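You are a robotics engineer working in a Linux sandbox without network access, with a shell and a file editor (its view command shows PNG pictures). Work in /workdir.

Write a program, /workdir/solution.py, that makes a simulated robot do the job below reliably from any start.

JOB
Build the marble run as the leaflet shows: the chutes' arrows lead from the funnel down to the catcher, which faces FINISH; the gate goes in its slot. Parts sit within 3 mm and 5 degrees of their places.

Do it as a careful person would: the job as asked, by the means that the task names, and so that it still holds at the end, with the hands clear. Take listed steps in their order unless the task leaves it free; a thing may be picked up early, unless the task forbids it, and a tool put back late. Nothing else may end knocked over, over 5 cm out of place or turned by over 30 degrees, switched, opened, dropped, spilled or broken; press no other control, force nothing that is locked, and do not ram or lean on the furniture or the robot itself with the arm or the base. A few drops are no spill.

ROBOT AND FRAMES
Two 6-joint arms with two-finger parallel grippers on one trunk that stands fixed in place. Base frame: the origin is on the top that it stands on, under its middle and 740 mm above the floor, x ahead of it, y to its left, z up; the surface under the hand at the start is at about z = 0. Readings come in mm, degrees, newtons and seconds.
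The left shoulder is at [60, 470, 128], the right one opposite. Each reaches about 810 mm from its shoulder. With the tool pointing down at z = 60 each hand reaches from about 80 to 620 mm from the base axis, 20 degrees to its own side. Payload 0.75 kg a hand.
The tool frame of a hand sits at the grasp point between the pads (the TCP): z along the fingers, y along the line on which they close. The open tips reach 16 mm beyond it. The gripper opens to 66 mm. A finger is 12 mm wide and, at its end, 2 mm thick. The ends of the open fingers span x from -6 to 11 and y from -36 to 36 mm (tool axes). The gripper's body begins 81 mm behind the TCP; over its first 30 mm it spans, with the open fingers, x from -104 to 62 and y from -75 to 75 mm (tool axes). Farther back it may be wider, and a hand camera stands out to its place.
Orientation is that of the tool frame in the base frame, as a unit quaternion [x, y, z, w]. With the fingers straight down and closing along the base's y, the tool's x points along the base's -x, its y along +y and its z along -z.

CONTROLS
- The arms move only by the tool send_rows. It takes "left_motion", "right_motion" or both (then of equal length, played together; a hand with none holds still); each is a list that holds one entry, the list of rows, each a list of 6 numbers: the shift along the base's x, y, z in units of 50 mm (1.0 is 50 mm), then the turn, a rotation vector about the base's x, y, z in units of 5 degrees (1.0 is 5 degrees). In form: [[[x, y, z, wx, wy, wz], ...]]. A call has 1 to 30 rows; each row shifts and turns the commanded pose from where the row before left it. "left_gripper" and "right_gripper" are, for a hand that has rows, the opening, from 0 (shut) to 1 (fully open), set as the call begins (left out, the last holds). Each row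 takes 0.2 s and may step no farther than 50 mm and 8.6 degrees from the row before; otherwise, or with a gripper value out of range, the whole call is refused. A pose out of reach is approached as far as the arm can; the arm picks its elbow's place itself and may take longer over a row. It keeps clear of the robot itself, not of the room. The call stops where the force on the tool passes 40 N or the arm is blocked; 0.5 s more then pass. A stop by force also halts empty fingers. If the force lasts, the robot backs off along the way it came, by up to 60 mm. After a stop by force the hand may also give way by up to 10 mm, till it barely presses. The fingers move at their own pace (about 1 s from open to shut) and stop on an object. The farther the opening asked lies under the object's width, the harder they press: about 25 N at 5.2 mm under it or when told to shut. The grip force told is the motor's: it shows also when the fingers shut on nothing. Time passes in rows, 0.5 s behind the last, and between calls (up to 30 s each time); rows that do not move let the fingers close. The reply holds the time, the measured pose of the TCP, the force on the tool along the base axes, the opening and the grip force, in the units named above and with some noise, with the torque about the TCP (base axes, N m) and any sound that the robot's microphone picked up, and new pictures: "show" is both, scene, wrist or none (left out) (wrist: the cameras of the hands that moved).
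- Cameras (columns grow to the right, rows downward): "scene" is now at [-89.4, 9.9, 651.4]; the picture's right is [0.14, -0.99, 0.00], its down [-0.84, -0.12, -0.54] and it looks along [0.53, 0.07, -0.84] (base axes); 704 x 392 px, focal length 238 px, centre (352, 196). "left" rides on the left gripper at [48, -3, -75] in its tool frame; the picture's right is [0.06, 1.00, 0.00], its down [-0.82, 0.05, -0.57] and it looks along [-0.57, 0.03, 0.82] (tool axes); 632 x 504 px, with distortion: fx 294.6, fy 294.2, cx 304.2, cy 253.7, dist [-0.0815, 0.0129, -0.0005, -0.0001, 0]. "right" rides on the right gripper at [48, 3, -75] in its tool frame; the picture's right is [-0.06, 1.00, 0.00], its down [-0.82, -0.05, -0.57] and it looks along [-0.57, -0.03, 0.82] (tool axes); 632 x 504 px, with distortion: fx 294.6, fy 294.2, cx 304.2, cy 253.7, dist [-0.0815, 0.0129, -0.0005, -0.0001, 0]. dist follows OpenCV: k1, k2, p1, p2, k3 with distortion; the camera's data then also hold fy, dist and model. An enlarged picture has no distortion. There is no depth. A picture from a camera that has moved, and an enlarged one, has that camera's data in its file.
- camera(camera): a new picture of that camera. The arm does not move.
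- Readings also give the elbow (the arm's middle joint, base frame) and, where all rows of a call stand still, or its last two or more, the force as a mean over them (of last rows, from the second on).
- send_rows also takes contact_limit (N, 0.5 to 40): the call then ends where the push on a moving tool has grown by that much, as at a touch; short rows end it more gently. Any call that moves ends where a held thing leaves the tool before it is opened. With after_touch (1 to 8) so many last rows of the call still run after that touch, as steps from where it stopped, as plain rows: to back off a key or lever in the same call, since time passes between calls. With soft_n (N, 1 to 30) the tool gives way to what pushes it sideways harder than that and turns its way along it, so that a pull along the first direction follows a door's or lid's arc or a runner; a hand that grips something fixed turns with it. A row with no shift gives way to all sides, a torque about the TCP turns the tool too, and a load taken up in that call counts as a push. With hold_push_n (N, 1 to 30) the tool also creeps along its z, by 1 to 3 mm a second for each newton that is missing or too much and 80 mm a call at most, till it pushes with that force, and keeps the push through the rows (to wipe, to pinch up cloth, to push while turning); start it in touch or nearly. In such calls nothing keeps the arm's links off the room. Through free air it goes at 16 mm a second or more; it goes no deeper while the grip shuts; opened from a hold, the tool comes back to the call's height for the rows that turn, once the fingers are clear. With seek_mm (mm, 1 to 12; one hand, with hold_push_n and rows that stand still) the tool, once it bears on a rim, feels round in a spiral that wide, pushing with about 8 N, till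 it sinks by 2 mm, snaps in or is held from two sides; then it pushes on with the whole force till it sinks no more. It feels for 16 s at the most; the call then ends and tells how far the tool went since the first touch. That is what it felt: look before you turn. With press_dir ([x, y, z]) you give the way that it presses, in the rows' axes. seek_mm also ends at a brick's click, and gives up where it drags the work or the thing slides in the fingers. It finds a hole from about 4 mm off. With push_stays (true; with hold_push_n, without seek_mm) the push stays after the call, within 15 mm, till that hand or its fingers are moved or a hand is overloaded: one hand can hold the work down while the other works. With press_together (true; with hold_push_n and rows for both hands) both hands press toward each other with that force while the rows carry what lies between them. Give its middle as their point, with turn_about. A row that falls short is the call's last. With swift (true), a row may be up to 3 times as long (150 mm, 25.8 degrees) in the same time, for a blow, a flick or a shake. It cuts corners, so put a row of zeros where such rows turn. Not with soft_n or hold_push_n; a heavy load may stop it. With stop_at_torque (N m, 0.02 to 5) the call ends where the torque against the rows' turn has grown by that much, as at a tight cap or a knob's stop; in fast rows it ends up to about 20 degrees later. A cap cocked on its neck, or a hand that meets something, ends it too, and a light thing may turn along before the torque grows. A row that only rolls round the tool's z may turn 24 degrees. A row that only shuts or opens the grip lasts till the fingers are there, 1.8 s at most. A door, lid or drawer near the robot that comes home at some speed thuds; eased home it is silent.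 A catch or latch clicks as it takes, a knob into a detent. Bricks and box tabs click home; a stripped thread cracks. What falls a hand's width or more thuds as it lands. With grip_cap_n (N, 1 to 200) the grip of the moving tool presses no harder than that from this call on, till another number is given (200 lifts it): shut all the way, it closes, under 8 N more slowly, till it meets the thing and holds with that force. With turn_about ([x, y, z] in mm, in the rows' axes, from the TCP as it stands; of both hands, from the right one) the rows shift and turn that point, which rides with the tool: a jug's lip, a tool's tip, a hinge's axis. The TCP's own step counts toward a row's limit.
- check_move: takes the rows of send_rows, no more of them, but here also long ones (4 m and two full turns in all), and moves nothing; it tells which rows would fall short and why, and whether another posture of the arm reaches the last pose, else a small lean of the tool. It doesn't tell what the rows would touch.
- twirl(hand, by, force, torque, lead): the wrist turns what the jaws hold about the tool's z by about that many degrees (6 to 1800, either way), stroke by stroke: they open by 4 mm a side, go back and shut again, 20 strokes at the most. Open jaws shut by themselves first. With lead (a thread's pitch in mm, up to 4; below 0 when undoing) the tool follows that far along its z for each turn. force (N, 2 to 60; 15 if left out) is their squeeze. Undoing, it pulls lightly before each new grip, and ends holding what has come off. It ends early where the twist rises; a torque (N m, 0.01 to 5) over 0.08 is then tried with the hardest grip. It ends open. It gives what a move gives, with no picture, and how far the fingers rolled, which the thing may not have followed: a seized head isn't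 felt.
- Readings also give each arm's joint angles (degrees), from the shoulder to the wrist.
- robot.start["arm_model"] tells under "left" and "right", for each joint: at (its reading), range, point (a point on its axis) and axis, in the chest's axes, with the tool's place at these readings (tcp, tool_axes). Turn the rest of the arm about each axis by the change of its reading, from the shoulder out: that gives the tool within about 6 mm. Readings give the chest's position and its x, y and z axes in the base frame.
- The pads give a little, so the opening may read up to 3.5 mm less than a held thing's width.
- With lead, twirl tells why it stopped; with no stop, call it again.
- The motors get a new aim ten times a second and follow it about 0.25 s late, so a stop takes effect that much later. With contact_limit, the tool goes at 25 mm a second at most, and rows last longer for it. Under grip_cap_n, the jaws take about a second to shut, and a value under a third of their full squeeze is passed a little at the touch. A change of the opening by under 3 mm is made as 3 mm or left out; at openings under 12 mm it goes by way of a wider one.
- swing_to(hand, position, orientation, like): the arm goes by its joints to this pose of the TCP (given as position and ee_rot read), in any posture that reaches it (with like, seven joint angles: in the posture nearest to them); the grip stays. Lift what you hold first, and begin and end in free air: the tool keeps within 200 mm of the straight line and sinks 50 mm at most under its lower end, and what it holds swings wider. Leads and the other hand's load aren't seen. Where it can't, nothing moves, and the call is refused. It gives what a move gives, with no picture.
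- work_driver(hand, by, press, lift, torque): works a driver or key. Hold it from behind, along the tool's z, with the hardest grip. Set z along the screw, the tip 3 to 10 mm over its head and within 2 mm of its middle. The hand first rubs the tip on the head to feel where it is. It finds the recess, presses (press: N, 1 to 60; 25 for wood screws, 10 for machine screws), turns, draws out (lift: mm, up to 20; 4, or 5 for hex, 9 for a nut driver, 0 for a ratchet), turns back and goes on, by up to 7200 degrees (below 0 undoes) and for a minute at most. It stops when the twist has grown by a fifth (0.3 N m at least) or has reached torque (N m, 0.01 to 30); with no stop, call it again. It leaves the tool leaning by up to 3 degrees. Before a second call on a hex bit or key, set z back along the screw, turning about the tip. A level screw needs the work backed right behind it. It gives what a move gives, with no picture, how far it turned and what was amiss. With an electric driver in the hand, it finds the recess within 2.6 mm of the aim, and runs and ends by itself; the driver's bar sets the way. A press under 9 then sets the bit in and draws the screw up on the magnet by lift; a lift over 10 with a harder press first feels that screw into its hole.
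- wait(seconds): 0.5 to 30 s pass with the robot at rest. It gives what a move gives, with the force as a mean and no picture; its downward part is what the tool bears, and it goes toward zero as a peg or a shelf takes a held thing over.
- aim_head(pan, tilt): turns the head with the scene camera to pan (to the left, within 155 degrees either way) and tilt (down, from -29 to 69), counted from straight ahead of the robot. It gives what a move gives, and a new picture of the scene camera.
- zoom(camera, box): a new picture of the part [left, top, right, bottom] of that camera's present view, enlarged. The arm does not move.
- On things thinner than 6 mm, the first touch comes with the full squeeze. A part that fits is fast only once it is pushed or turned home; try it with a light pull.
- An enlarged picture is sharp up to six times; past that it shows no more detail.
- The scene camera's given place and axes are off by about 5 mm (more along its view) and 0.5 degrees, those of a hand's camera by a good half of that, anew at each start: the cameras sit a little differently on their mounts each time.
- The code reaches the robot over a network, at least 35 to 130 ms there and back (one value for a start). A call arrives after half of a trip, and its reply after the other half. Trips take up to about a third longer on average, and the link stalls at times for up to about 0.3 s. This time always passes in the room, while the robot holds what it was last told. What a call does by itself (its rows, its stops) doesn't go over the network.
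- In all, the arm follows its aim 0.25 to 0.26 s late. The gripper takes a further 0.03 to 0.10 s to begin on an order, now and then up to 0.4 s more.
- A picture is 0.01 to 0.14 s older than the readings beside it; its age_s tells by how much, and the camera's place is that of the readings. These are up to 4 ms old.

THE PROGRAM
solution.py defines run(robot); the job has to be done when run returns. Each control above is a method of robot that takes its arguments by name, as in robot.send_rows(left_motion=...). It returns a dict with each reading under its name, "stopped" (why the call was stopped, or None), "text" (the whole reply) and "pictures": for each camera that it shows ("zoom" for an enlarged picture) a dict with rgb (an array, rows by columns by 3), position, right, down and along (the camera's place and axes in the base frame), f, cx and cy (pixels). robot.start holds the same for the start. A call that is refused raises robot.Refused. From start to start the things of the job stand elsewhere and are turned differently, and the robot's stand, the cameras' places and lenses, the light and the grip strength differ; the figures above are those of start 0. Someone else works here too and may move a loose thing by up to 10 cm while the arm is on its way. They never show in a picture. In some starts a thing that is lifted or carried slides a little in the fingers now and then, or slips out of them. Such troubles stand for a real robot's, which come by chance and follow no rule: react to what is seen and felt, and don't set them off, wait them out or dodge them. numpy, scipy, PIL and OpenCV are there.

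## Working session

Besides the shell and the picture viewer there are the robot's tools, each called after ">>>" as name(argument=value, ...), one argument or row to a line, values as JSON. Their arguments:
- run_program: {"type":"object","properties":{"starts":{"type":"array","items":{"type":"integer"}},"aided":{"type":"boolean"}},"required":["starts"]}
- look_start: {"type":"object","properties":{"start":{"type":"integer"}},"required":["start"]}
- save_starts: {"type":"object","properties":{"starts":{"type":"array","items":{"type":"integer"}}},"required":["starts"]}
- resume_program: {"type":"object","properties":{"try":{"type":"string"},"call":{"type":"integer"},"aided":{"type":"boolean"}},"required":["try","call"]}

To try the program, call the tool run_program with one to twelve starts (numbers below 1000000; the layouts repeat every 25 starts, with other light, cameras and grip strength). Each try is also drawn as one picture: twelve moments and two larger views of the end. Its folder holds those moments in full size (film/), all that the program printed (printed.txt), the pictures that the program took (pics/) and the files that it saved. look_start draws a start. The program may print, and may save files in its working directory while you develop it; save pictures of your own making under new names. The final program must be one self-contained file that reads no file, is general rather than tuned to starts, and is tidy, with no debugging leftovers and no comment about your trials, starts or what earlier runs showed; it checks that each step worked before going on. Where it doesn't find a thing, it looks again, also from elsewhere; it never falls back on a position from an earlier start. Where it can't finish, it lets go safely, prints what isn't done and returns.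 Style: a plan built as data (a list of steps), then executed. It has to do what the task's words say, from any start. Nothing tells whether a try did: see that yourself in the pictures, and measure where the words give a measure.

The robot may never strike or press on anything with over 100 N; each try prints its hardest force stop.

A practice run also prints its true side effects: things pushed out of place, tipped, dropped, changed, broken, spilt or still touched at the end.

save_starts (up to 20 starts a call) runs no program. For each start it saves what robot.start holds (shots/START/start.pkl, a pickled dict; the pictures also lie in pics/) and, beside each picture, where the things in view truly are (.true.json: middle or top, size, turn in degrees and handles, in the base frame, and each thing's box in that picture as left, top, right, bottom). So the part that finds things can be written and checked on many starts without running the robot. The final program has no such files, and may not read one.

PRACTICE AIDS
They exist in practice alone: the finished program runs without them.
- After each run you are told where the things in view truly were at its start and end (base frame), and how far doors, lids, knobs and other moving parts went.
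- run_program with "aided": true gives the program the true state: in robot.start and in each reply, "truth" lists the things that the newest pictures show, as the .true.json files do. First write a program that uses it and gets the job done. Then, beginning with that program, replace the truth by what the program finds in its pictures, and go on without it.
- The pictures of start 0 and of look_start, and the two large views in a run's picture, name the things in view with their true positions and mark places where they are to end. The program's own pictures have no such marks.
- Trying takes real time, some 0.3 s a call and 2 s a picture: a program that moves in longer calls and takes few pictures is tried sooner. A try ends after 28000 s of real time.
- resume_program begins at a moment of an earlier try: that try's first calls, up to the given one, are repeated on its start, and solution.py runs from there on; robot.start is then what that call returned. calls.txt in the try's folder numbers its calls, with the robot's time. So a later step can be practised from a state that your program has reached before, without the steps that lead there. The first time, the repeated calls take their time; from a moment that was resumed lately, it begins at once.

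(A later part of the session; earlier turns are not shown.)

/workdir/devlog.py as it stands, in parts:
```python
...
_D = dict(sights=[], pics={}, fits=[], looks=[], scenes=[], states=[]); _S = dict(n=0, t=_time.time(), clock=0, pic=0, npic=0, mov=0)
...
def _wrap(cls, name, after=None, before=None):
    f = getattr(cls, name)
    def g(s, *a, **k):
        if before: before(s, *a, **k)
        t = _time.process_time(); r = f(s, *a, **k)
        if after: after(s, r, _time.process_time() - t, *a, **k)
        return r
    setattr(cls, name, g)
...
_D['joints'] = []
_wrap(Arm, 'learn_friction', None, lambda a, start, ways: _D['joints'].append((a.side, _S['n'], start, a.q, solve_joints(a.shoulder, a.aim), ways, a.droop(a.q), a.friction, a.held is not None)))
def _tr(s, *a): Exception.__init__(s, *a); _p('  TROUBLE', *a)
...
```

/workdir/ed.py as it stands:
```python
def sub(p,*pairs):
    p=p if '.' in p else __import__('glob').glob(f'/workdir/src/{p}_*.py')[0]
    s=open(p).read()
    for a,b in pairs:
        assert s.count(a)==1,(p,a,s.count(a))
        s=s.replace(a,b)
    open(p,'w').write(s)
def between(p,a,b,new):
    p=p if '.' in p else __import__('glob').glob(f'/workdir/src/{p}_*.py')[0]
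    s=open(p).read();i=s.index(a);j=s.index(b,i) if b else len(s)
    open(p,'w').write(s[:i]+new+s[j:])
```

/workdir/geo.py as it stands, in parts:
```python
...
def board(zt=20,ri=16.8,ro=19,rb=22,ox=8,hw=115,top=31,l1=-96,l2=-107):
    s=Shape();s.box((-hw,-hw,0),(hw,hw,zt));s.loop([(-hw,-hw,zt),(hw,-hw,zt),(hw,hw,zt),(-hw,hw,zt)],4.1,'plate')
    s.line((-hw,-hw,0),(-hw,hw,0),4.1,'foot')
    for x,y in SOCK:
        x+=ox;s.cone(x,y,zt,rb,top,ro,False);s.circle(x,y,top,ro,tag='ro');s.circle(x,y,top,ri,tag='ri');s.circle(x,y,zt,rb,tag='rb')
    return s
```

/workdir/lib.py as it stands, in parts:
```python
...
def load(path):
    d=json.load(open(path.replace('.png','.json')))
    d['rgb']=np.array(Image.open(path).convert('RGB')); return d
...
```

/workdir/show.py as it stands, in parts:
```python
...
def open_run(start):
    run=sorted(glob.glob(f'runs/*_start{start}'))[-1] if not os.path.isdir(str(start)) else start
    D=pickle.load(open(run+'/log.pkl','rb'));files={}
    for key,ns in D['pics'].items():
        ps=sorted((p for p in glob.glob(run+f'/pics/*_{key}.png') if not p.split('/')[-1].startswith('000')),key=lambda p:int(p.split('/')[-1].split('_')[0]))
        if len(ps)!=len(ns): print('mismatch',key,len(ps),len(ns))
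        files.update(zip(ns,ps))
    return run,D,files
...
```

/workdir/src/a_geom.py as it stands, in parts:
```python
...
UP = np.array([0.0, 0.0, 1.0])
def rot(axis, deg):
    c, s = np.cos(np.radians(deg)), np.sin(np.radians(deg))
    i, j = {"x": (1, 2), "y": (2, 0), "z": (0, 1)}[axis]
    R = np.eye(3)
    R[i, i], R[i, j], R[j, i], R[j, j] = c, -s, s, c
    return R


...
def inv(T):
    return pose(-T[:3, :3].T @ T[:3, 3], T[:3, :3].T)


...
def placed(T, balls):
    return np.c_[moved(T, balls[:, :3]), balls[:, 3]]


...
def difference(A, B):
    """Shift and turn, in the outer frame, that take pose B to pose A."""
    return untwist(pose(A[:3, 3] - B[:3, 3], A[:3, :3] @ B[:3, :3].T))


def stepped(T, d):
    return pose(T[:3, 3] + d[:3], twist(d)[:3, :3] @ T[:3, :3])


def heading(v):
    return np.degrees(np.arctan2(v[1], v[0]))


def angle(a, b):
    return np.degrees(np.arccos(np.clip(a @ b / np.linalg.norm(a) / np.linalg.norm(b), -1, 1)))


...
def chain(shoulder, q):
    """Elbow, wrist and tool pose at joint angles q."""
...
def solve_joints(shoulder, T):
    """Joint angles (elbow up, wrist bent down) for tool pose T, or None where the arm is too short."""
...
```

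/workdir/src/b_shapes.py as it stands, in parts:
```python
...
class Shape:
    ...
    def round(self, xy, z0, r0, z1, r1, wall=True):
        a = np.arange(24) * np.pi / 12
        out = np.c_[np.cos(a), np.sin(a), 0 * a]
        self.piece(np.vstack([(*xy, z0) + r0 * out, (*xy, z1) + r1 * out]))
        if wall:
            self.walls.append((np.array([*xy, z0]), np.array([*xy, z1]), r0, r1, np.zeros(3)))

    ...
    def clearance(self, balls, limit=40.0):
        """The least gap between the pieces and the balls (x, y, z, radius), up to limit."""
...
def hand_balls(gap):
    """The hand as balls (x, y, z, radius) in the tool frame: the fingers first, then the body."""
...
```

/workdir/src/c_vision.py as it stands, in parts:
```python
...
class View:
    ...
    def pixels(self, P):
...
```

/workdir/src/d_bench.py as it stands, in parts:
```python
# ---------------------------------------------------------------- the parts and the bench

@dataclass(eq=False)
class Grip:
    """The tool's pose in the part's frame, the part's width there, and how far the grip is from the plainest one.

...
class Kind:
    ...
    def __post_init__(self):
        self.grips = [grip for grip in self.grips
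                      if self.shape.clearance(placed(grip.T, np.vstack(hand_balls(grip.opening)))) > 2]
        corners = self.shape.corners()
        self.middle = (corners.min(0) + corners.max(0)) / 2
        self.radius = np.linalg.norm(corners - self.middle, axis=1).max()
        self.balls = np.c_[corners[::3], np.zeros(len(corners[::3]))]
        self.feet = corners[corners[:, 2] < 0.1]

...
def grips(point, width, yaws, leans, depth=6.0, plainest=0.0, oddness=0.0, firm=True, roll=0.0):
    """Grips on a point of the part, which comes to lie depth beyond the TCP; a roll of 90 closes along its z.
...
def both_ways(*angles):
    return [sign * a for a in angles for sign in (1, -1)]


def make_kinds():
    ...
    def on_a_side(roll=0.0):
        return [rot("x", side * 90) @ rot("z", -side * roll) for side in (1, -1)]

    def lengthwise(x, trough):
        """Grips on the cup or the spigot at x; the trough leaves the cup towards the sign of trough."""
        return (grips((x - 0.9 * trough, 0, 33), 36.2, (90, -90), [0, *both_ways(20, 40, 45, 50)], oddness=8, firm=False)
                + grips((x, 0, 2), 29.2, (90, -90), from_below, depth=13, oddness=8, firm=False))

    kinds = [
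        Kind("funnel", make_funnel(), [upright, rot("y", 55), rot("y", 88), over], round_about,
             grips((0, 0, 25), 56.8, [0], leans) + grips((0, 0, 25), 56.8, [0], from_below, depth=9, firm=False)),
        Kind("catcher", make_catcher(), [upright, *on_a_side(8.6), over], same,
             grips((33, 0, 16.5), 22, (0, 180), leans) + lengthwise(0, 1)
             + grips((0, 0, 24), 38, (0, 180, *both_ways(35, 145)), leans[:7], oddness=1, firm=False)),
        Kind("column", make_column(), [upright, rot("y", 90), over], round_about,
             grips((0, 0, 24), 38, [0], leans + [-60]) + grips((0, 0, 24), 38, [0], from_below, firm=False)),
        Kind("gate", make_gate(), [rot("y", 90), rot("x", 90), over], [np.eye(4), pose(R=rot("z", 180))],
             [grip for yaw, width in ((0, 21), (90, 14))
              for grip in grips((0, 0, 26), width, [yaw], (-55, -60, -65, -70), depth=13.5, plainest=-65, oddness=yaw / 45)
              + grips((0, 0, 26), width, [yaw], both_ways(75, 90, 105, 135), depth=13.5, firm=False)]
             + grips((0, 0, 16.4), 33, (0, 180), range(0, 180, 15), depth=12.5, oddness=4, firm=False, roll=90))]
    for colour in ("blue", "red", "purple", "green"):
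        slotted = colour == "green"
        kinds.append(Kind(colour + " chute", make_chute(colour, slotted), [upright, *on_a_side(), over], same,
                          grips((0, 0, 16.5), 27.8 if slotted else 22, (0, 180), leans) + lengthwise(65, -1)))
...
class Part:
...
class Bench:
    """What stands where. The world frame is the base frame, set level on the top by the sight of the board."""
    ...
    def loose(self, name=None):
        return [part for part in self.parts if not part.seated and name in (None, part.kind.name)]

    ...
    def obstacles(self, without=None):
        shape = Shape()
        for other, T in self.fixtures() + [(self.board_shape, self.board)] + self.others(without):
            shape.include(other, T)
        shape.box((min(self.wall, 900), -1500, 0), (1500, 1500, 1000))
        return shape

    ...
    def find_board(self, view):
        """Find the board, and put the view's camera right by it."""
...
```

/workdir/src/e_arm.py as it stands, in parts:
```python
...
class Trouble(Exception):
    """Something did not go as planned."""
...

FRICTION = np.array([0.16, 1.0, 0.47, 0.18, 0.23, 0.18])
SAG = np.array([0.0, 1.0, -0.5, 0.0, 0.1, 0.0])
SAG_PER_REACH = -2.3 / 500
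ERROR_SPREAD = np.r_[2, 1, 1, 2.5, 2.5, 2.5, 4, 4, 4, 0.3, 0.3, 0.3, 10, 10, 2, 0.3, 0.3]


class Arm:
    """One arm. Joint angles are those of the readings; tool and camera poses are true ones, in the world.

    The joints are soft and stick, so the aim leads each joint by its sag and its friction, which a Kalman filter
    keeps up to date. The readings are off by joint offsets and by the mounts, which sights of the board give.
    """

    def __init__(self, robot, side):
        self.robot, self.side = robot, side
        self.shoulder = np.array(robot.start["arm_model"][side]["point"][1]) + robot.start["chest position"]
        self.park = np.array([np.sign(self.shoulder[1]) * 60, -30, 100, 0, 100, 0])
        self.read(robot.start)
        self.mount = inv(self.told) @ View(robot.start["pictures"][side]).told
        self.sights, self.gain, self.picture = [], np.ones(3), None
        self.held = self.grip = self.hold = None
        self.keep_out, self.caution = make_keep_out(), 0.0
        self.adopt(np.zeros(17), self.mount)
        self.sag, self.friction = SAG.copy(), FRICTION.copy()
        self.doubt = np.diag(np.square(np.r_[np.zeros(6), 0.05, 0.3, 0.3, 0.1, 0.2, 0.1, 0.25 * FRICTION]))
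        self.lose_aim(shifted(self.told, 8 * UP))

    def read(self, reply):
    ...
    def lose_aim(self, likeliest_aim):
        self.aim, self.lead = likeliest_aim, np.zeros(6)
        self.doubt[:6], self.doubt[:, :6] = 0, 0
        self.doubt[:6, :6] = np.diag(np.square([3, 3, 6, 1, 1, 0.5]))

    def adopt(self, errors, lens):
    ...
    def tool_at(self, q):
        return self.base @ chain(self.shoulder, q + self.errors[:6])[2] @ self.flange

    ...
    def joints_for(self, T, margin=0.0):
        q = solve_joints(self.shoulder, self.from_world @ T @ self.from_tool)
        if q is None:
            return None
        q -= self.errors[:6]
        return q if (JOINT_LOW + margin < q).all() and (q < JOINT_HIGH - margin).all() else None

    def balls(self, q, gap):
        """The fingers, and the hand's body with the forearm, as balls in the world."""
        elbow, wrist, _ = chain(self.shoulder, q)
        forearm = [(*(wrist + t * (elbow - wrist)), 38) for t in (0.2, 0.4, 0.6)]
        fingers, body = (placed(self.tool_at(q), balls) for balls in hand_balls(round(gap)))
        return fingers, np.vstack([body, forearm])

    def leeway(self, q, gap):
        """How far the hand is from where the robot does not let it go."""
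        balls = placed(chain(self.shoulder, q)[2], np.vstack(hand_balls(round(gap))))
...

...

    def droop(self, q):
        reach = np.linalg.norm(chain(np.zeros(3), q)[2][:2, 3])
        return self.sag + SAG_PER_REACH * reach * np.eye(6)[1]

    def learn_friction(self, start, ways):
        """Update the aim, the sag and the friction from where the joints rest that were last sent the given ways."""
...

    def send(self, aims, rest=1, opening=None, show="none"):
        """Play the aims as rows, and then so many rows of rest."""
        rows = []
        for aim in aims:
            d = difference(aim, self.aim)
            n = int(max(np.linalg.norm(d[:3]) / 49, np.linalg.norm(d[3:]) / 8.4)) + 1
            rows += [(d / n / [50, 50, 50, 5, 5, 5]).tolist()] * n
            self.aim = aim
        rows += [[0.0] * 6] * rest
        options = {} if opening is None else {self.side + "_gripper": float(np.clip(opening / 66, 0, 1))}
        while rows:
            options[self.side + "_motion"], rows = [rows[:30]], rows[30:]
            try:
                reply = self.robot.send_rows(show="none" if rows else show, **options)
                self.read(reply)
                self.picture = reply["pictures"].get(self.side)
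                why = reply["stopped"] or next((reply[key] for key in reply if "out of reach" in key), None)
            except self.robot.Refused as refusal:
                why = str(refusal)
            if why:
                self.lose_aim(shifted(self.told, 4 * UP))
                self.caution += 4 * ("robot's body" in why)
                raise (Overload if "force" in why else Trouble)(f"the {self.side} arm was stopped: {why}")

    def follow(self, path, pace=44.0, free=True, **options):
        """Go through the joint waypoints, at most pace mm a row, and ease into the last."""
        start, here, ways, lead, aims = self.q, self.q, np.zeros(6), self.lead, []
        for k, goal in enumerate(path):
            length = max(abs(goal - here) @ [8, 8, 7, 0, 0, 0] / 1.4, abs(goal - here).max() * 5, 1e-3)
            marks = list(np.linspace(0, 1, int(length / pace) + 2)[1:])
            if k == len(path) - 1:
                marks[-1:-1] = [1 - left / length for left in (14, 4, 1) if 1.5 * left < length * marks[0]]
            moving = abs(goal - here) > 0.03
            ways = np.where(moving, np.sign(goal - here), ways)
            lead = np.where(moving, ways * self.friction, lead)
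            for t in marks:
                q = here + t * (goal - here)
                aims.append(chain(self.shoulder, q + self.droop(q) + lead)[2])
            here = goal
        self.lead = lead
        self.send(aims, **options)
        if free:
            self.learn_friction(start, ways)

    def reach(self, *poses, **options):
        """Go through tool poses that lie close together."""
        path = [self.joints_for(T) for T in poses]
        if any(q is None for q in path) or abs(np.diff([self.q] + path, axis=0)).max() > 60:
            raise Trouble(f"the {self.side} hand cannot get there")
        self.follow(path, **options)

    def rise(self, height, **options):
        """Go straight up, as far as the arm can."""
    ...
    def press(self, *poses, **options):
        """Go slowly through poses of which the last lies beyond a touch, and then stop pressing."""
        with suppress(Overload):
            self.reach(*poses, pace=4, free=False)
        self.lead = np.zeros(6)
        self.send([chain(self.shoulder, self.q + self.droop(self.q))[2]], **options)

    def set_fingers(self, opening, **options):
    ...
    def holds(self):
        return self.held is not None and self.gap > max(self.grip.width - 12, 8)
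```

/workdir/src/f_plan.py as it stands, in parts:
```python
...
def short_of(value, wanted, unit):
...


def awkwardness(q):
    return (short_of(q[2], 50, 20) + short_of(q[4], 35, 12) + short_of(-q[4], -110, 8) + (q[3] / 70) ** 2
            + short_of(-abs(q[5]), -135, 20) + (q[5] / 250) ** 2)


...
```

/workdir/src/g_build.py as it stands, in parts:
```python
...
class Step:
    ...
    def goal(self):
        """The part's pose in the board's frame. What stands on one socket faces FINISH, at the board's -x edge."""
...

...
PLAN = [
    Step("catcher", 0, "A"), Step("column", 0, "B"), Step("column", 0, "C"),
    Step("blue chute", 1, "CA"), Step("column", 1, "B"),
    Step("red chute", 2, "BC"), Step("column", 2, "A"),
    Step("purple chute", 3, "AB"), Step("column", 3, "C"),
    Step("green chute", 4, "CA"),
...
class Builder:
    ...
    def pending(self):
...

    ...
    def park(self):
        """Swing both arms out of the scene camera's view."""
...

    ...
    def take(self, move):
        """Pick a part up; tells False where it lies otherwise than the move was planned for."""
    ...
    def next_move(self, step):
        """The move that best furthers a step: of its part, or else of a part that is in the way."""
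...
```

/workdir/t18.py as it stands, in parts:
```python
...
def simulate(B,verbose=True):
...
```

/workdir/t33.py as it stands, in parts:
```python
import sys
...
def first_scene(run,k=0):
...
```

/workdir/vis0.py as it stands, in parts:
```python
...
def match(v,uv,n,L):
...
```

```bash
cd /workdir && cat > state.py <<'E'
from lib import *
from show import open_run
class R:
    def __init__(s,n): s.start=pickle.load(open(f'shots/{n}/start.pkl','rb'))
def restore(start,k=-1,scene=None):
    run,D,files=open_run(start);S=D['states'][k];B=Builder(R(int(run.split('start')[1])%25));b=B.bench
    sc=[s for s in D['scenes'] if s[0]<=S['n']][-1] if scene is None else D['scenes'][scene]
    _,_,b.board,b.leaflet,b.top,b.wall,parts=sc;b.base=S['base']
    b.parts=[Part(b.kinds[n],T,s) for n,T,s in (S['parts'] if scene is None else parts)]
    for st in PLAN:
        for p in b.parts:
            if p.seated and p.kind.name==st.kind and np.linalg.norm((b.board@st.goal()-p.T)[:3,3])<2: B.done[st]=p
    for a,d in zip(B.arms,S['arms']): a.__dict__.update(d);a.q=a.park.astype(float)
    return B
E
cat > t35.py <<'E'
from state import *
B=restore(138,scene=-1);b=B.bench;P=B.planner
print(b.base[:3,3],[(p.kind.name,p.middle) for p in b.loose()],[a.errors for a in B.arms])
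part=b.loose('column')[0];obs=b.obstacles(without=part);arm=B.arms[1];rows=[]
for grip in part.kind.grips:
  for twin in part.kind.twins:
    tool=part.T@twin@grip.T;q=arm.joints_for(tool,3)
    if q is None or tool[2,2]>-.3: continue
    f,body=arm.balls(q,grip.opening)
    rows.append((angle(-tool[:3,2],UP),heading(tool[:3,1]),obs.clearance(f,12),obs.clearance(body,25),arm.leeway(q,grip.opening),*q,*(chain(arm.shoulder,q)[2][:3,3]-tool[:3,3])))
rows.sort(key=lambda r:-min(r[2]-1,r[3]-3,r[4]+10))
for r in rows[:12]: print(np.round(r))
E
python3 t35.py; python3 - <<'E'
from t33 import *
v=first_scene('runs/022_start138');b=Bench(make_kinds());b.find_board(v)
uv=v.pixels(np.array([[0,-430,20.]]))[0];print(uv)
im=v.rgb[int(uv[1])-260:int(uv[1])+200,int(uv[0])-250:int(uv[0])+300]
Image.fromarray(cv2.resize((255*(im/255.)**.55).astype(np.uint8),None,fx=1.6,fy=1.6)).save('pics/m1.png')
E
```

```text
[ 8.56 -1.02 -0.18] [('funnel', array([320.73, 441.53,  15.87])), ('column', array([ -32.94, -387.82,   20.6 ])), ('gate', array([ 270.56, -226.93,    7.29])), ('green chute', array([ 348.88, -379.95,   20.31]))] [array([-1.01, -0.16,  0.39,  2.66,  0.98, -3.65,  0.14,  1.49, -4.34, -0.04, -0.13, -0.15, 14.95, -1.46, -0.09,  0.03,  0.29]), array([-0.28,  0.37, -0.89,  0.2 , -0.44, -0.21, -1.01,  3.24,  4.24, -0.01,  0.13,  0.1 ,  2.17, -0.58, -0.28,  0.2 ,  0.04])]
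[  60. -149.    6.   25.  -13.  129.   20.  132.    6.   89.    4.    2.   -4.    4.]
[  40. -149.    7.   25.  -13.  130.    4.  140.    5.   77.    6.    3.   -5.    3.]
[  50. -149.    6.   25.  -13.  129.   12.  136.    6.   83.    5.    2.   -5.    4.]
[  30. -149.    8.   25.  -13.  131.   -5.  145.    5.   71.    7.    3.   -5.    2.]
[  60. -134.    7.   25.  -15.  137.   20.  131.    1.   90.    1.    3.   -3.    4.]
[  50. -134.    7.   24.  -15.  137.   12.  135.    1.   84.    1.    3.   -4.    4.]
[  40. -134.    7.   17.  -15.  138.    4.  140.    1.   77.    1.    3.   -4.    3.]
[  20. -149.    5.   25.  -17.  132.  -13.  150.    4.   65.    9.    3.   -5.    1.]
[  30.   16.    2.   25.  -17.  125.   -7.  147.   10.   70. -167.    2.   -5.    1.]
[  60. -119.    3.    6.  -18.  146.   20.  132.   -5.   90.   -2.    3.   -2.    5.]
[  30. -164.    1.   25.  -19.  124.   -6.  146.    9.   70.   13.    2.   -6.    2.]
[  60. -164.    2.   25.  -19.  120.   19.  134.   11.   88.    7.    1.   -5.    4.]
[2246.82 1254.27]
```

View /workdir/pics/m1.png

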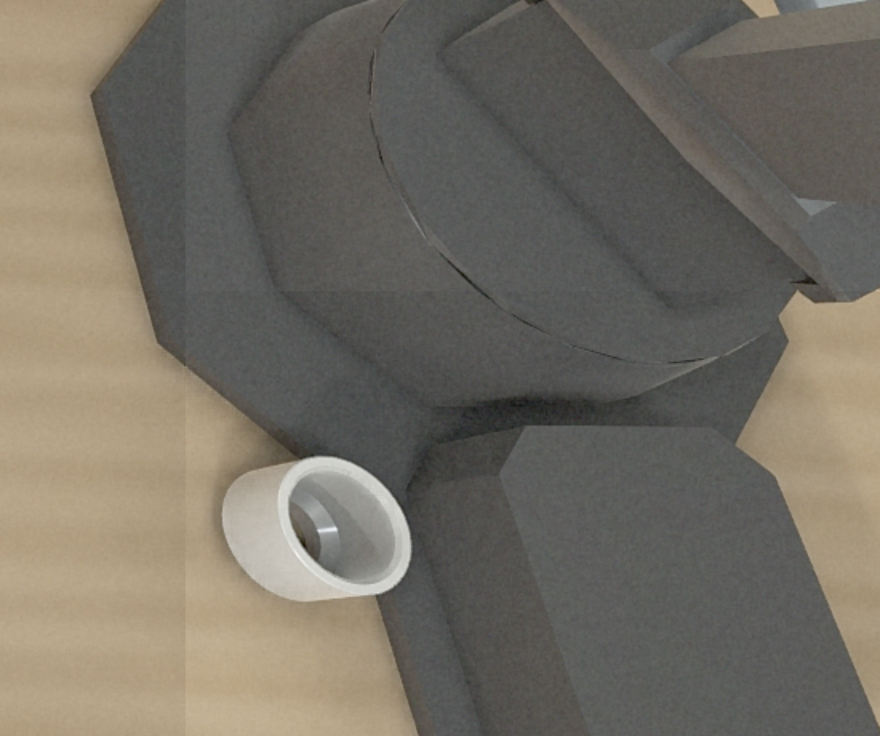

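```bash
cd /workdir && cat > t36.py <<'E'
import sys
from lib import *
from show import open_run
run,D,files=open_run(sys.argv[1]);a,b=map(int,sys.argv[2:4])
for j in D['joints']:
    side,n,start,q,aim,ways,droop,fr,held=j
    if a<=n<=b: print(n,'moved',q-start,'surprise',(aim-q-droop-ways*fr),'ways',ways,'fr',fr)
E
python3 t36.py 129 46 56; python3 - <<'E'
import glob,re,numpy as np
for f in sorted(glob.glob('runs/016*/log.txt')+glob.glob('runs/022*/log.txt')):
    out=[];last=None
    for l in open(f):
        m=re.match(r'\[ *(\d+)',l)
        if not m: continue
        n=int(m.group(1))
        if 'MOVE' in l: last=n;k=l.split('MOVE ')[1][:3]
        if 'taken' in l: t=n;out.append(f'{k}:{n-last}')
        if 'lined up' in l: out[-1]+=f'/{n-t}';t=n
    print(f[5:17],' '.join(out))
E
```

```text
46 moved [-0.03 -5.78 -3.92 -0.24  8.85  0.44] surprise [-0.13  0.43  0.62  0.18 -0.18 -0.37] ways [ 0. -1. -1. -1.  1.  1.] fr [0.15 1.13 0.65 0.21 0.27 0.17]
48 moved [ -6.49  36.08 -59.84  -0.33  24.28 161.68] surprise [-0.01  0.16  0.12  0.18 -0.39  0.39] ways [-1.  1. -1. -1.  1.  1.] fr [0.15 1.08 0.59 0.21 0.25 0.16]
49 moved [-0.09  1.63  4.82  0.61 -6.47  0.63] surprise [-0.06  0.04 -0.39 -0.06  0.06 -0.22] ways [-1.  1.  1.  1. -1.  1.] fr [0.15 1.09 0.6  0.21 0.24 0.17]
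50 moved [ 0.    0.47 -1.15 -0.03  0.06 -0.22] surprise [ 0.05 -0.26  0.72 -0.23 -0.31  0.17] ways [ 1.  1. -1. -1.  0. -1.] fr [0.15 1.09 0.55 0.2  0.24 0.16]
51 moved [-0.01 -0.34  1.51 -0.25 -0.3   0.06] surprise [ 0.08 -0.01 -0.69 -0.03  0.15  0.19] ways [ 1. -1.  1. -1. -1.  1.] fr [0.15 1.08 0.52 0.21 0.23 0.14]
52 moved [-0.02 -0.03 -1.52 -0.31  0.92  0.51] surprise [ 0.1  -1.04  0.75  0.05 -0.69 -0.3 ] ways [ 1.  0. -1.  0.  1.  1.] fr [0.15 1.08 0.49 0.21 0.23 0.16]
53 moved [ 0.11 -0.02  1.76  0.15 -1.43 -0.14] surprise [-0.    0.05 -1.    0.14  0.66 -0.11] ways [ 1.  1.  1.  1. -1. -1.] fr [0.15 1.08 0.47 0.21 0.22 0.16]
54 moved [ 0.04  0.01 -1.34  0.24  0.72 -0.38] surprise [ 0.13  0.04  0.45 -0.15 -0.12  0.26] ways [ 0.  1. -1.  1.  1. -1.] fr [0.15 1.08 0.45 0.23 0.21 0.17]
55 moved [-0.09  0.05  0.5  -0.12 -0.24  0.29] surprise [ 0.2   1.06 -0.03 -0.02  0.09 -0.05] ways [ 0.  0.  1. -1. -1.  1.] fr [0.15 1.08 0.42 0.22 0.19 0.16]
016_start104 cat:5/7 col:6/4 col:4/3 blu:6/4 col:6/5 red:5 red:4/2 col:6/2 pur:5 pur:5/3 col:5/4 gre:4/5 gat:5
016_start107 cat:5/3 cat:4/7 col:5/3 col:6/2/5/4 blu:6/3 col:4/2 red:4/3 col:5/2 pur:7 pur:5/2 col:5/4 gre:4/7 gat:4/4 fun:5/3
016_start113 
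016_start118 cat:5/7 col:5/3 col:5/4/5 blu:5/5 col:5/2 red:4/3 col:5/2 pur:4/5 col:5/4 gre:4 gre:6/2 gat:5 gat:6/7/8/4 gat:5/5 fun:5/3
022_start129 cat:5/9/11/7 col:5/5 col:4/3 blu:5/3 col:4/3 red:4 red:4/4 col:5/2 pur:5 pur:10/3 col:4/5 gre:4/4 gat:6 gat:9/5 fun:5/4
022_start138 cat:5 cat:4/2 col:5/2 col:5/2 blu:4/3 col:5/2 red:5/2 col:6/3 pur:4/4
022_start139 cat:5/3 col:5/3 col:5/2 blu:4/3 col:5/2 red:5/5 col:5/3 pur:4/4 col:6/3 gre:5 gre:6/5 gat:7 gat:10/9 fun:5/3
022_start143 cat:5/2 col:5/6 col:5/2 blu:4/3 col:6/2 red:4/3 col:5/4 pur:4/4 col:5/3 gre:5 gre:5/4 gat:7 gat:8/9 fun:5/4
```

```bash
cd /workdir && cat > t37.py <<'E'
from lib import *
from scipy.optimize import minimize
seqs=[]
for run in sorted(glob.glob('runs/01[4-6]_*')+glob.glob('runs/02[2-9]_*')):
    try: D=pickle.load(open(run+'/log.pkl','rb'))
    except: continue
    for side in ('left','right'):
        s=[]
        for j in D.get('joints',[]):
            if j[0]!=side or j[4] is None or ('129' in run and j[1]>217): continue
            _,n,start,q,aim,ways,droop,fr,held=j
            reach=np.linalg.norm(chain(np.zeros(3),q)[2][:2,3])
            J=np.array([difference(chain(np.zeros(3),q+0.1*e)[2],chain(np.zeros(3),q)[2])[:3]*10 for e in np.eye(6)]).T
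            s.append((start,q,aim-q-SAG_PER_REACH*reach*np.eye(6)[1],ways,J,(aim-q-droop-ways*fr)))
        if len(s)>10: seqs.append(s[3:])
def score(p,detail=False):
    d0,d1,dmax,infl,f0,f1,fmax,finfl,R,fp,pull=abs(p);E=[]
    for s in seqs:
        x=np.c_[SAG,FRICTION];P=np.zeros((6,2,2));P[:,0,0]=np.square([0.05,0.3,0.3,0.1,0.2,0.1]);P[:,1,1]=(fp*FRICTION)**2
        for start,q,y,ways,J,old in s:
            sur=y-x[:,0]-ways*x[:,1];used=(ways!=0)&((abs(q-start)>0.08)|(ways*sur>0.12))&(abs(sur)<4);far=abs(q-start).max()
            if far<15: E.append((np.linalg.norm(J@(sur*used)),far,np.linalg.norm(J@(old*used))))
            P[:,0,0]+=FRICTION*min(d0+d1*far,dmax)**2+(infl*sur*used)**2
            P[:,1,1]+=(FRICTION*min(f0+f1*far,fmax))**2+(finfl*sur*used)**2
            H=np.c_[np.ones(6),ways];PH=np.einsum('nij,nj->ni',P,H);K=PH/((PH*H).sum(1)+R*R)[:,None]*used[:,None]
            x=x+K*sur[:,None];P=P-K[:,:,None]*PH[:,None,:];x[:,1]=np.clip(x[:,1],.2*FRICTION,2*FRICTION)
    E=np.array(E)
    if detail: print([np.round([E[m,0].mean(),np.percentile(E[m,0],90),E[m,2].mean()],2) for m in (E[:,1]<2.5,E[:,1]>=2.5)])
    return E[E[:,1]<2.5,0].mean()+.5*E[E[:,1]>=2.5,0].mean()
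p=np.array([.04,.02,.3,.5,0,0,0,0,.06,.25,0]);print(len(seqs),score(p,True))
p[4:8]=.02,.003,.1,.2
r=minimize(score,p,method='Nelder-Mead',options=dict(maxfev=500,initial_simplex=np.vstack([p]+[p*(1+.7*e)+1e-3*e for e in np.eye(11)])));print(np.round(abs(r.x),3).tolist(),score(r.x,True))
E
time python3 t37.py
```

```text
[array([1.91, 4.11, 1.89]), array([2.32, 4.96, 2.4 ])]
16 3.0673806964300896
[array([1.71, 2.95, 1.85]), array([2.2 , 4.55, 2.41])]
[0.069, 0.045, 0.545, 0.004, 0.012, 0.0, 0.157, 0.016, 0.148, 0.079, 0.001] 2.806584879463835
real	0m16.143s
user	0m16.243s
sys	0m0.044s
```

```bash
cd /workdir && cat > t38.py <<'E'
exec(open('t37.py').read().split('def score')[0])
from scipy.optimize import least_squares
N=max(map(len,seqs));M=len(seqs)
def arr(k,shape):
    A=np.zeros((N,M)+shape)
    for m,s in enumerate(seqs):
        for i,r in enumerate(s): A[i,m]=r[k]
    return A
ST,Q,Y,W,J=arr(0,(6,)),arr(1,(6,)),arr(2,(6,)),arr(3,(6,)),arr(4,(3,6));valid=abs(W).sum(2)>0
F=np.zeros((N,M,3))
for i in range(N):
    for m in range(M):
        if valid[i,m]:
            e,w,T=chain(np.zeros(3),Q[i,m]);u=rot('z',Q[i,m,0])[:,0];c=w+.5*(T[:3,3]-w)
            F[i,m]=(c@u-400)/200,((c-e)@u-250)/100,((c-w)@u)/100
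def run(p,detail=False):
    d0,d1,dmax,f0,R,fp=abs(p[:6]);fr=p[6:12];a=p[12:21]
    x=np.tile(np.c_[SAG,fr],(M,1,1));P=np.zeros((M,6,2,2));P[...,0,0]=np.square([0.05,0.3,0.3,0.1,0.2,0.1]);P[...,1,1]=(fp*fr)**2;E=[];far_=[]
    for i in range(N):
        f=F[i];sag=np.zeros((M,6));k=np.ones((M,6))
        sag[:,1]=a[0]*f[:,0]+a[1]*f[:,1];sag[:,2]=a[2]*f[:,1];sag[:,4]=a[3]*f[:,2];k[:,1]+=a[4]*f[:,0];k[:,2]+=a[5]*f[:,1];k[:,0]+=a[6]*f[:,0];sag[:,2]+=a[7]*f[:,2]
        w=W[i]*k;sur=Y[i]-sag-x[...,0]-w*x[...,1];used=(w!=0)&((abs(Q[i]-ST[i])>0.08)|(w*sur>0.12))&(abs(sur)<4);far=abs(Q[i]-ST[i]).max(1)
        E.append(np.linalg.norm(np.einsum('mij,mj->mi',J[i],sur*used),axis=1));far_.append(far)
        P[...,0,0]+=abs(fr)*np.minimum(d0+d1*far,dmax)[:,None]**2;P[...,1,1]+=(fr*f0)**2
        H=np.stack([np.ones((M,6)),w],2);PH=np.einsum('mnij,mnj->mni',P,H);K=PH/((PH*H).sum(2)+R*R)[...,None]*used[...,None]
        x=x+K*sur[...,None];P=P-K[...,None]*PH[...,None,:]
    E,far=np.array(E)[valid],np.array(far_)[valid];ms=far<2.5,(far>=2.5)&(far<15),far>=15
    if detail: print([np.round([E[m].mean(),np.percentile(E[m],90)],2) for m in ms])
    return E[ms[0]].mean()+.5*E[ms[1]].mean()+.15*E[ms[2]].mean()
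p=np.r_[.07,.045,.55,.012,.15,.1,FRICTION,np.zeros(9)];print(run(p,True))
for free in (12,21):
    r=minimize(lambda z:run(np.r_[z,p[free:]]),p[:free],method='Powell',options=dict(maxfev=2500));print(np.round(r.x,3).tolist(),run(np.r_[r.x,p[free:]],True))
E
time python3 t38.py
```

```text
[array([1.72, 2.98]), array([2.21, 4.54]), array([3.46, 6.03])]
3.346777073503314
[array([1.6 , 2.86]), array([2.06, 4.04]), array([3.1 , 5.25])]
[2.675, 0.045, -0.09, -0.001, 0.146, -0.023, 0.144, 1.127, 0.376, 0.121, 0.165, 0.18] 3.0930494981480408
[array([1.4 , 2.77]), array([1.61, 2.79]), array([2.33, 3.9 ])]
[0.088, 0.045, -0.075, -0.003, 0.207, -0.024, 0.141, 0.959, 0.45, 0.122, 0.2, 0.18, 0.062, 0.194, 0.003, -0.638, 0.312, -0.188, 0.19, 0.463, 0.0] 2.556996220044335
real	0m21.914s
user	0m22.008s
sys	0m0.056s
```

```bash
cd /workdir && cat > t39.py <<'E'
exec(open('t38.py').read().split('F=np.zeros')[0])
L=np.zeros((N,M,4));Y0=Y.copy()
for i in range(N):
    for m in range(M):
        if valid[i,m]:
            q=Q[i,m];e,w,T=chain(np.zeros(3),np.r_[0,q[1:]]);L[i,m]=e[0]/100,(w-e)[0]/100,(T[:3,3]-w)[0]/100,T[1,3]/100
            Y0[i,m,1]+=SAG_PER_REACH*np.linalg.norm(T[:2,3])
def run(p,detail=False,adapt=True):
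    d,R,fp=abs(p[:3]);fr=p[3:9];s0=p[9:15];A=p[15:24].reshape(3,3);B=p[24:33].reshape(3,3);c=p[33:36]
    x=np.tile(np.c_[s0,0*fr],(M,1,1));P=np.zeros((M,6,2,2));P[...,0,0]=np.square([0.05,0.3,0.3,0.1,0.2,0.1]);P[...,1,1]=(fp*FRICTION)**2*adapt;E=[];far_=[]
    for i in range(N):
        l=L[i,:,:3];sag=np.zeros((M,6));k=np.tile(fr,(M,1));sag[:,[1,2,4]]=l@A.T;k[:,[0,1,2]]+=l@B.T;sag[:,3]=c[0]*L[i,:,3]
        w=W[i];sur=Y0[i]-sag-x[...,0]-w*(k+x[...,1]);used=(w!=0)&((abs(Q[i]-ST[i])>0.08)|(w*sur>0.12))&(abs(sur)<4);far=abs(Q[i]-ST[i]).max(1)
        E.append(np.linalg.norm(np.einsum('mij,mj->mi',J[i],sur*used),axis=1));far_.append(far)
        P[...,0,0]+=FRICTION*np.minimum(d+abs(c[1])*far,abs(c[2]))[:,None]**2
        H=np.stack([np.ones((M,6)),w],2);PH=np.einsum('mnij,mnj->mni',P,H);K=PH/((PH*H).sum(2)+R*R)[...,None]*used[...,None]
        x=x+K*sur[...,None];P=P-K[...,None]*PH[...,None,:]
    E,far=np.array(E)[valid],np.array(far_)[valid];ms=far<2.5,(far>=2.5)&(far<15),far>=15
    if detail: print([np.round([E[m].mean(),np.percentile(E[m],90)],2) for m in ms])
    return np.sqrt(E*(ms[0]+.5*ms[1]+.3*ms[2]))
p=np.r_[.08,.2,.1,FRICTION,SAG,-.46,-.46,-.46,np.zeros(15),0,.01,.1]
for adapt in (True,False):
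    r=least_squares(lambda z:run(z,adapt=adapt),p,diff_step=None,max_nfev=60,x_scale=.1);p=r.x
    print(r.cost,p[:3],'fr',p[3:9],'sag',p[9:15],'\nA',p[15:24].reshape(3,3).round(3).tolist(),'\nB',p[24:33].reshape(3,3).round(3).tolist(),p[33:]);run(p,True,adapt)
E
time python3 t39.py
```

```text
373.0017490582776 [0.09 0.26 0.05] fr [0.15 0.94 0.44 0.09 0.19 0.18] sag [-0.02  0.98 -0.52 -0.    0.1   0.  ] 
A [[-0.351, -0.446, -0.241], [-0.022, 0.029, 0.096], [-0.019, 0.011, -0.057]] 
B [[0.02, -0.019, -0.017], [0.195, -0.08, 0.057], [-0.018, -0.002, -0.013]] [0.04 0.01 0.09]
[array([1.42, 2.66]), array([1.56, 2.67]), array([2.19, 3.53])]
367.7267177423775 [0.09 0.32 0.05] fr [0.15 0.91 0.41 0.1  0.19 0.18] sag [-0.02  0.96 -0.56  0.01  0.08  0.  ] 
A [[-0.351, -0.489, -0.131], [-0.018, 0.031, 0.03], [-0.029, 0.029, -0.152]] 
B [[0.019, -0.018, -0.018], [0.192, -0.064, 0.069], [-0.021, 0.01, -0.018]] [0.1  0.01 0.08]
[array([1.45, 2.65]), array([1.54, 2.73]), array([2.09, 3.45])]
real	0m15.141s
user	0m21.659s
sys	0m0.072s
```

```bash
cd /workdir && cat >> t39.py <<'E'
E
sed -i '/^for adapt in/,$d' t39.py; cat > t40.py <<'E'
exec(open('t39.py').read())
def full(z,R,d):
    p=np.zeros(36);p[:3]=d,R,0;p[3:9]=z[:6];p[9:15]=0,z[6],z[7],0,z[8],0;p[15:18]=z[9:12];p[23]=z[12];p[27]=z[13];p[33:]=0,0,d;return p
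z=np.array([.15,.91,.41,.1,.19,.18,.96,-.56,.08,-.35,-.49,-.13,-.15,.19])
for R,d in ((.3,.09),(.2,.1),(.15,.12),(.1,.15)):
    r=least_squares(lambda z:run(full(z,R,d),adapt=False),z,max_nfev=40,x_scale=.1);print(R,d,r.cost,r.x.round(3).tolist());run(full(r.x,R,d),True,False)
E
python3 t40.py
```

```text
0.3 0.09 377.4644790192881 [0.117, 0.783, 0.402, 0.1, 0.179, 0.18, 0.964, -0.558, 0.08, -0.366, -0.462, -0.101, -0.139, 0.172]
[array([1.5 , 2.75]), array([1.55, 2.69]), array([2.17, 3.55])]
0.2 0.1 382.23552851988177 [0.121, 0.764, 0.403, 0.103, 0.184, 0.18, 0.956, -0.561, 0.081, -0.358, -0.472, -0.093, -0.134, 0.179]
[array([1.5 , 2.72]), array([1.56, 2.66]), array([2.25, 3.83])]
0.15 0.12 389.3592545559609 [0.113, 0.778, 0.398, 0.093, 0.184, 0.18, 0.963, -0.557, 0.081, -0.367, -0.463, -0.102, -0.141, 0.167]
[array([1.49, 2.71]), array([1.58, 2.76]), array([2.34, 3.87])]
0.1 0.15 408.80294376509966 [0.114, 0.761, 0.402, 0.09, 0.191, 0.18, 0.958, -0.559, 0.082, -0.356, -0.463, -0.098, -0.134, 0.18]
[array([1.56, 2.8 ]), array([1.64, 2.68]), array([2.5 , 3.99])]
```

```bash
cd /workdir && python3 - <<'E'
from ed import *
between('e','FRICTION = np.array','ERROR_SPREAD','''FRICTION = np.array([0.12, 0.78, 0.4, 0.1, 0.18, 0.18])
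''')
sub('e',('''

class Arm:
''','''

def give(q):
    """By how much the aim has to lead the joints at angles q: for their sag, and for their friction."""
    elbow, wrist, T = chain(np.zeros(3), np.r_[0, q[1:]])
    levers = np.diff([0, elbow[0], wrist[0], T[0, 3]]) / 100
    sag = np.array([0, 0.96 - levers @ [0.365, 0.465, 0.1], -0.56, 0, 0.08 - 0.14 * levers[2], 0])
    return sag, FRICTION + [0, 0.17 * levers[0], 0, 0, 0, 0]


class Arm:
'''),
('''    The joints are soft and stick, so the aim leads each joint by its sag and its friction, which a Kalman filter
    keeps up to date. The readings are off by joint offsets and by the mounts, which sights of the board give.
''','''    The joints are soft and stick, so the aim leads them; a Kalman filter keeps track of the aim and of the sag.
    The readings are off by joint offsets and by the mounts, which sights of the board give.
'''),
('''        self.sag, self.friction = SAG.copy(), FRICTION.copy()
        self.doubt = np.diag(np.square(np.r_[np.zeros(6), 0.05, 0.3, 0.3, 0.1, 0.2, 0.1, 0.25 * FRICTION]))
''',''),
('''        self.aim, self.lead = likeliest_aim, np.zeros(6)
        self.doubt[:6], self.doubt[:, :6] = 0, 0
        self.doubt[:6, :6] = np.diag(np.square([3, 3, 6, 1, 1, 0.5]))
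''','''        self.aim, self.lead, self.sag = likeliest_aim, np.zeros(6), np.zeros(6)
        self.doubt = np.diag(np.square([4, 4, 8, 1, 1, 0.7, 0.05, 0.3, 0.2, 0.1, 0.15, 0.1]))
'''))
between('e','    def droop(self, q):','    def send(','''    def aim_for(self, q, lead):
        return chain(self.shoulder, q + give(q)[0] + self.sag + lead)[2]

    def learn_sag(self, start, ways):
        """Update the aim and the sag from where the joints rest that were last sent the given ways."""
        aimed = solve_joints(self.shoulder, self.aim)
        nudged = [solve_joints(self.shoulder, stepped(self.aim, 0.01 * e)) for e in np.eye(6)]
        if any(q is None for q in [aimed, *nudged]):
            return
        sag, friction = give(self.q)
        surprise = aimed - self.q - sag - self.sag - ways * friction
        used = (ways != 0) & ((abs(self.q - start) > 0.08) | (ways * surprise > 0.12))
        self.doubt[6:, 6:] += np.diag(0.015 * FRICTION)
        H = np.c_[-(np.array(nudged) - aimed).T / 0.01, np.eye(6)][used]
        gain = self.doubt @ H.T @ np.linalg.inv(H @ self.doubt @ H.T + 0.15**2 * np.eye(len(H)))
        change = gain @ surprise[used]
        self.doubt -= gain @ H @ self.doubt
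        self.aim, self.sag = stepped(self.aim, change[:6]), self.sag + change[6:]
        aimed = solve_joints(self.shoulder, self.aim)
        if aimed is not None:
            self.lead = aimed - self.q - sag - self.sag

''')
sub('e',('''            lead = np.where(moving, ways * self.friction, lead)
            for t in marks:
                q = here + t * (goal - here)
                aims.append(chain(self.shoulder, q + self.droop(q) + lead)[2])
''','''            lead = np.where(moving, ways * give(goal)[1], lead)
            aims += [self.aim_for(here + t * (goal - here), lead) for t in marks]
'''),('''        if free:
            self.learn_friction(start, ways)
''','''        if free:
            if np.linalg.norm((self.tool_at(here) - self.tool)[:3, 3]) > 17 + 3 * np.sqrt(self.doubt[:3, :3].trace()):
                self.relax()
                self.lose_aim(self.aim)
                raise Trouble(f"the {self.side} arm is held up")
            self.learn_sag(start, ways)

    def relax(self, **options):
        self.lead = np.zeros(6)
        self.send([self.aim_for(self.q, self.lead)], **options)
'''),('''        self.lead = np.zeros(6)
        self.send([chain(self.shoulder, self.q + self.droop(self.q))[2]], **options)
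''','''        self.relax(**options)
'''),('''        return self.held is not None and self.gap > max(self.grip.width - 12, 8)''','''        """Whether the fingers' gap allows that they hold the part; a pinched wall is too thin to tell by it."""
        return self.held is not None and self.gap > 0.6 * self.grip.width - 2.5'''))
sub('f',('''    return (short_of(q[2], 50, 20) + short_of(q[4], 35, 12) + short_of(-q[4], -110, 8) + (q[3] / 70) ** 2
            + short_of(-abs(q[5]), -135, 20) + (q[5] / 250) ** 2)''','''    return (short_of(q[2], 50, 20) + short_of(q[2], 35, 5) + short_of(q[4], 35, 12) + short_of(-q[4], -110, 8)
            + (q[3] / 70) ** 2 + short_of(-abs(q[5]), -135, 20) + (q[5] / 250) ** 2)'''))
sub('d',('''        self.grips = [grip for grip in self.grips
                      if self.shape.clearance(placed(grip.T, np.vstack(hand_balls(grip.opening)))) > 2]
''','''        self.grips = [grip for grip in self.grips if grip.width == WALL
                      or self.shape.clearance(placed(grip.T, np.vstack(hand_balls(grip.opening)))) > 2]
'''),('''    kinds = [
''','''    def by_the_wall(radius, rim):
        return [grip for y in both_ways(radius)
                for grip in grips((0, y, rim - 5), WALL, [0], leans[:5], depth=10, oddness=9, firm=False)]

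    kinds = [
'''),('''grips((0, 0, 25), 56.8, [0], leans) + grips((0, 0, 25), 56.8, [0], from_below, depth=9, firm=False)),''',
'''grips((0, 0, 25), 56.8, [0], leans) + grips((0, 0, 25), 56.8, [0], from_below, depth=9, firm=False)
             + by_the_wall(26.9, 32)),'''),
('''             grips((33, 0, 16.5), 22, (0, 180), leans) + lengthwise(0, 1)
             + grips((0, 0, 24), 38, (0, 180, *both_ways(35, 145)), leans[:7], oddness=1, firm=False)),''',
'''             grips((0, 0, 24), 38, (0, 180), leans) + grips((0, 0, 24), 38, both_ways(35, 145), leans[:7], oddness=1)
             + grips((33, 0, 16.5), 22, (0, 180), leans, oddness=4) + lengthwise(0, 1)),'''),
('''grips((0, 0, 24), 38, [0], leans + [-60]) + grips((0, 0, 24), 38, [0], from_below, firm=False)),''',
'''grips((0, 0, 24), 38, [0], leans + [-60]) + grips((0, 0, 24), 38, [0], from_below, firm=False)
             + by_the_wall(17.7, 40)),'''),
('''# ---------------------------------------------------------------- the parts and the bench
''','''# ---------------------------------------------------------------- the parts and the bench

WALL = 3.0

'''))
sub('devlog.py',("""_wrap(Arm, 'learn_friction', None, lambda a, start, ways: _D['joints'].append((a.side, _S['n'], start, a.q, solve_joints(a.shoulder, a.aim), ways, a.droop(a.q), a.friction, a.held is not None)))""",
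"""_wrap(Arm, 'learn_sag', None, lambda a, start, ways: _D['joints'].append((a.side, _S['n'], start, a.q, solve_joints(a.shoulder, a.aim), ways, give(a.q)[0] + a.sag, give(a.q)[1], a.held is not None)))"""))
E
cat > t35.py <<'E'
from state import *
import t18
B=restore(138,scene=-1);b=B.bench;P=B.planner
m=B.next_move(B.pending()[0]);print(m.final,m.grip.width,m.take.cost,m.put.cost,angle(-(m.take.T@m.grip.T)[:3,2],UP),m.arm.leeway(m.take.q,17),m.take.q,m.put.T[:3,3],m.take.skew)
print(t18.simulate(B))
E
python3 t35.py; Z=250 C=4 S=380 python3 show.py 138 84 85 107 108 130 131 141 140
```

```text
False 3.0 9.996343458049493 0.00010505814579755499 20.307010327463534 -2.642575682459551 [138.46 -15.07 147.64  -4.74  68.52  -9.9 ] [  50.5  -211.11    0.  ] Skew(aside=0.0, turn=0.0)
colR*28(8s) colR2 greR0 gatR3 funL1Traceback (most recent call last):
  File "/workdir/show.py", line 30, in <module>
    ims=[one(int(a)) for a in sys.argv[2:]];cols=min(len(ims),int(os.environ.get('C',3)))
         ~~~^^^^^^^^
  File "/workdir/show.py", line 13, in one
    p=files[n];j=json.load(open(p.replace('.png','.json')));im=np.array(Image.open(p).convert('RGB'))
      ~~~~~^^^
KeyError: 140
```

View /workdir/pics/m1.png

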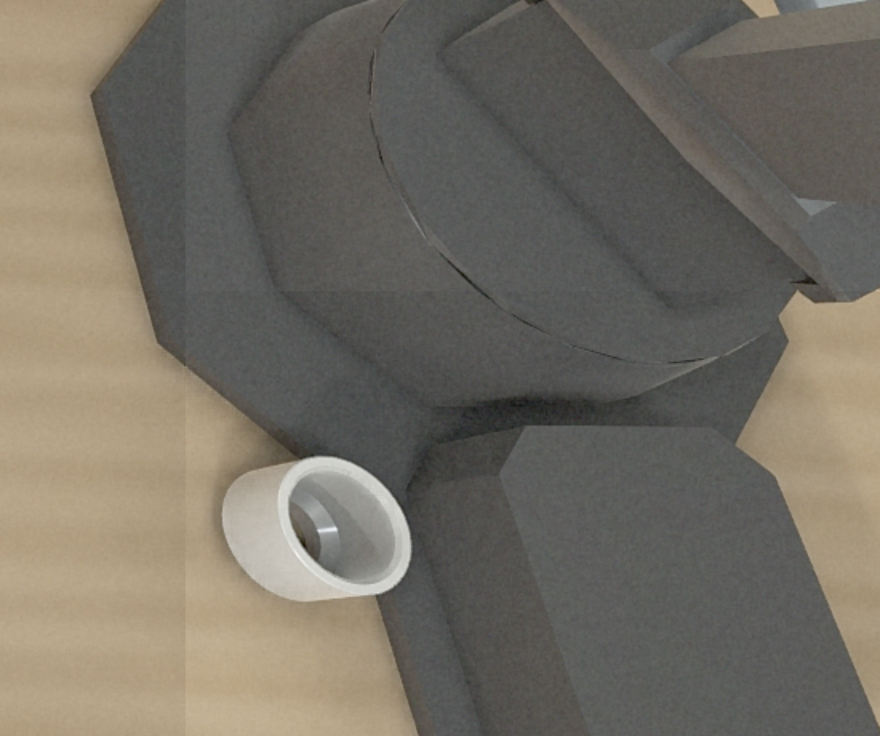

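```bash
cd /workdir && python3 - <<'E'
from ed import *
sub('d',('WALL, [0], leans[:5]','WALL, [0], leans[:7]'))
E
python3 t35.py;  Z=250 C=4 S=380 python3 show.py 138 84 85 107 108 130 131 141 129
```

```text
False 3.0 6.978533438812313 0.00013456857742667267 30.23992042618201 -0.5434056515410646 [147.14  -6.8  143.47  -9.87  73.57 -13.51] [  50.5  -211.11    0.  ] Skew(aside=0.0, turn=0.0)
colR*25(8s) colR2 greR0 gatR3 funL1
```

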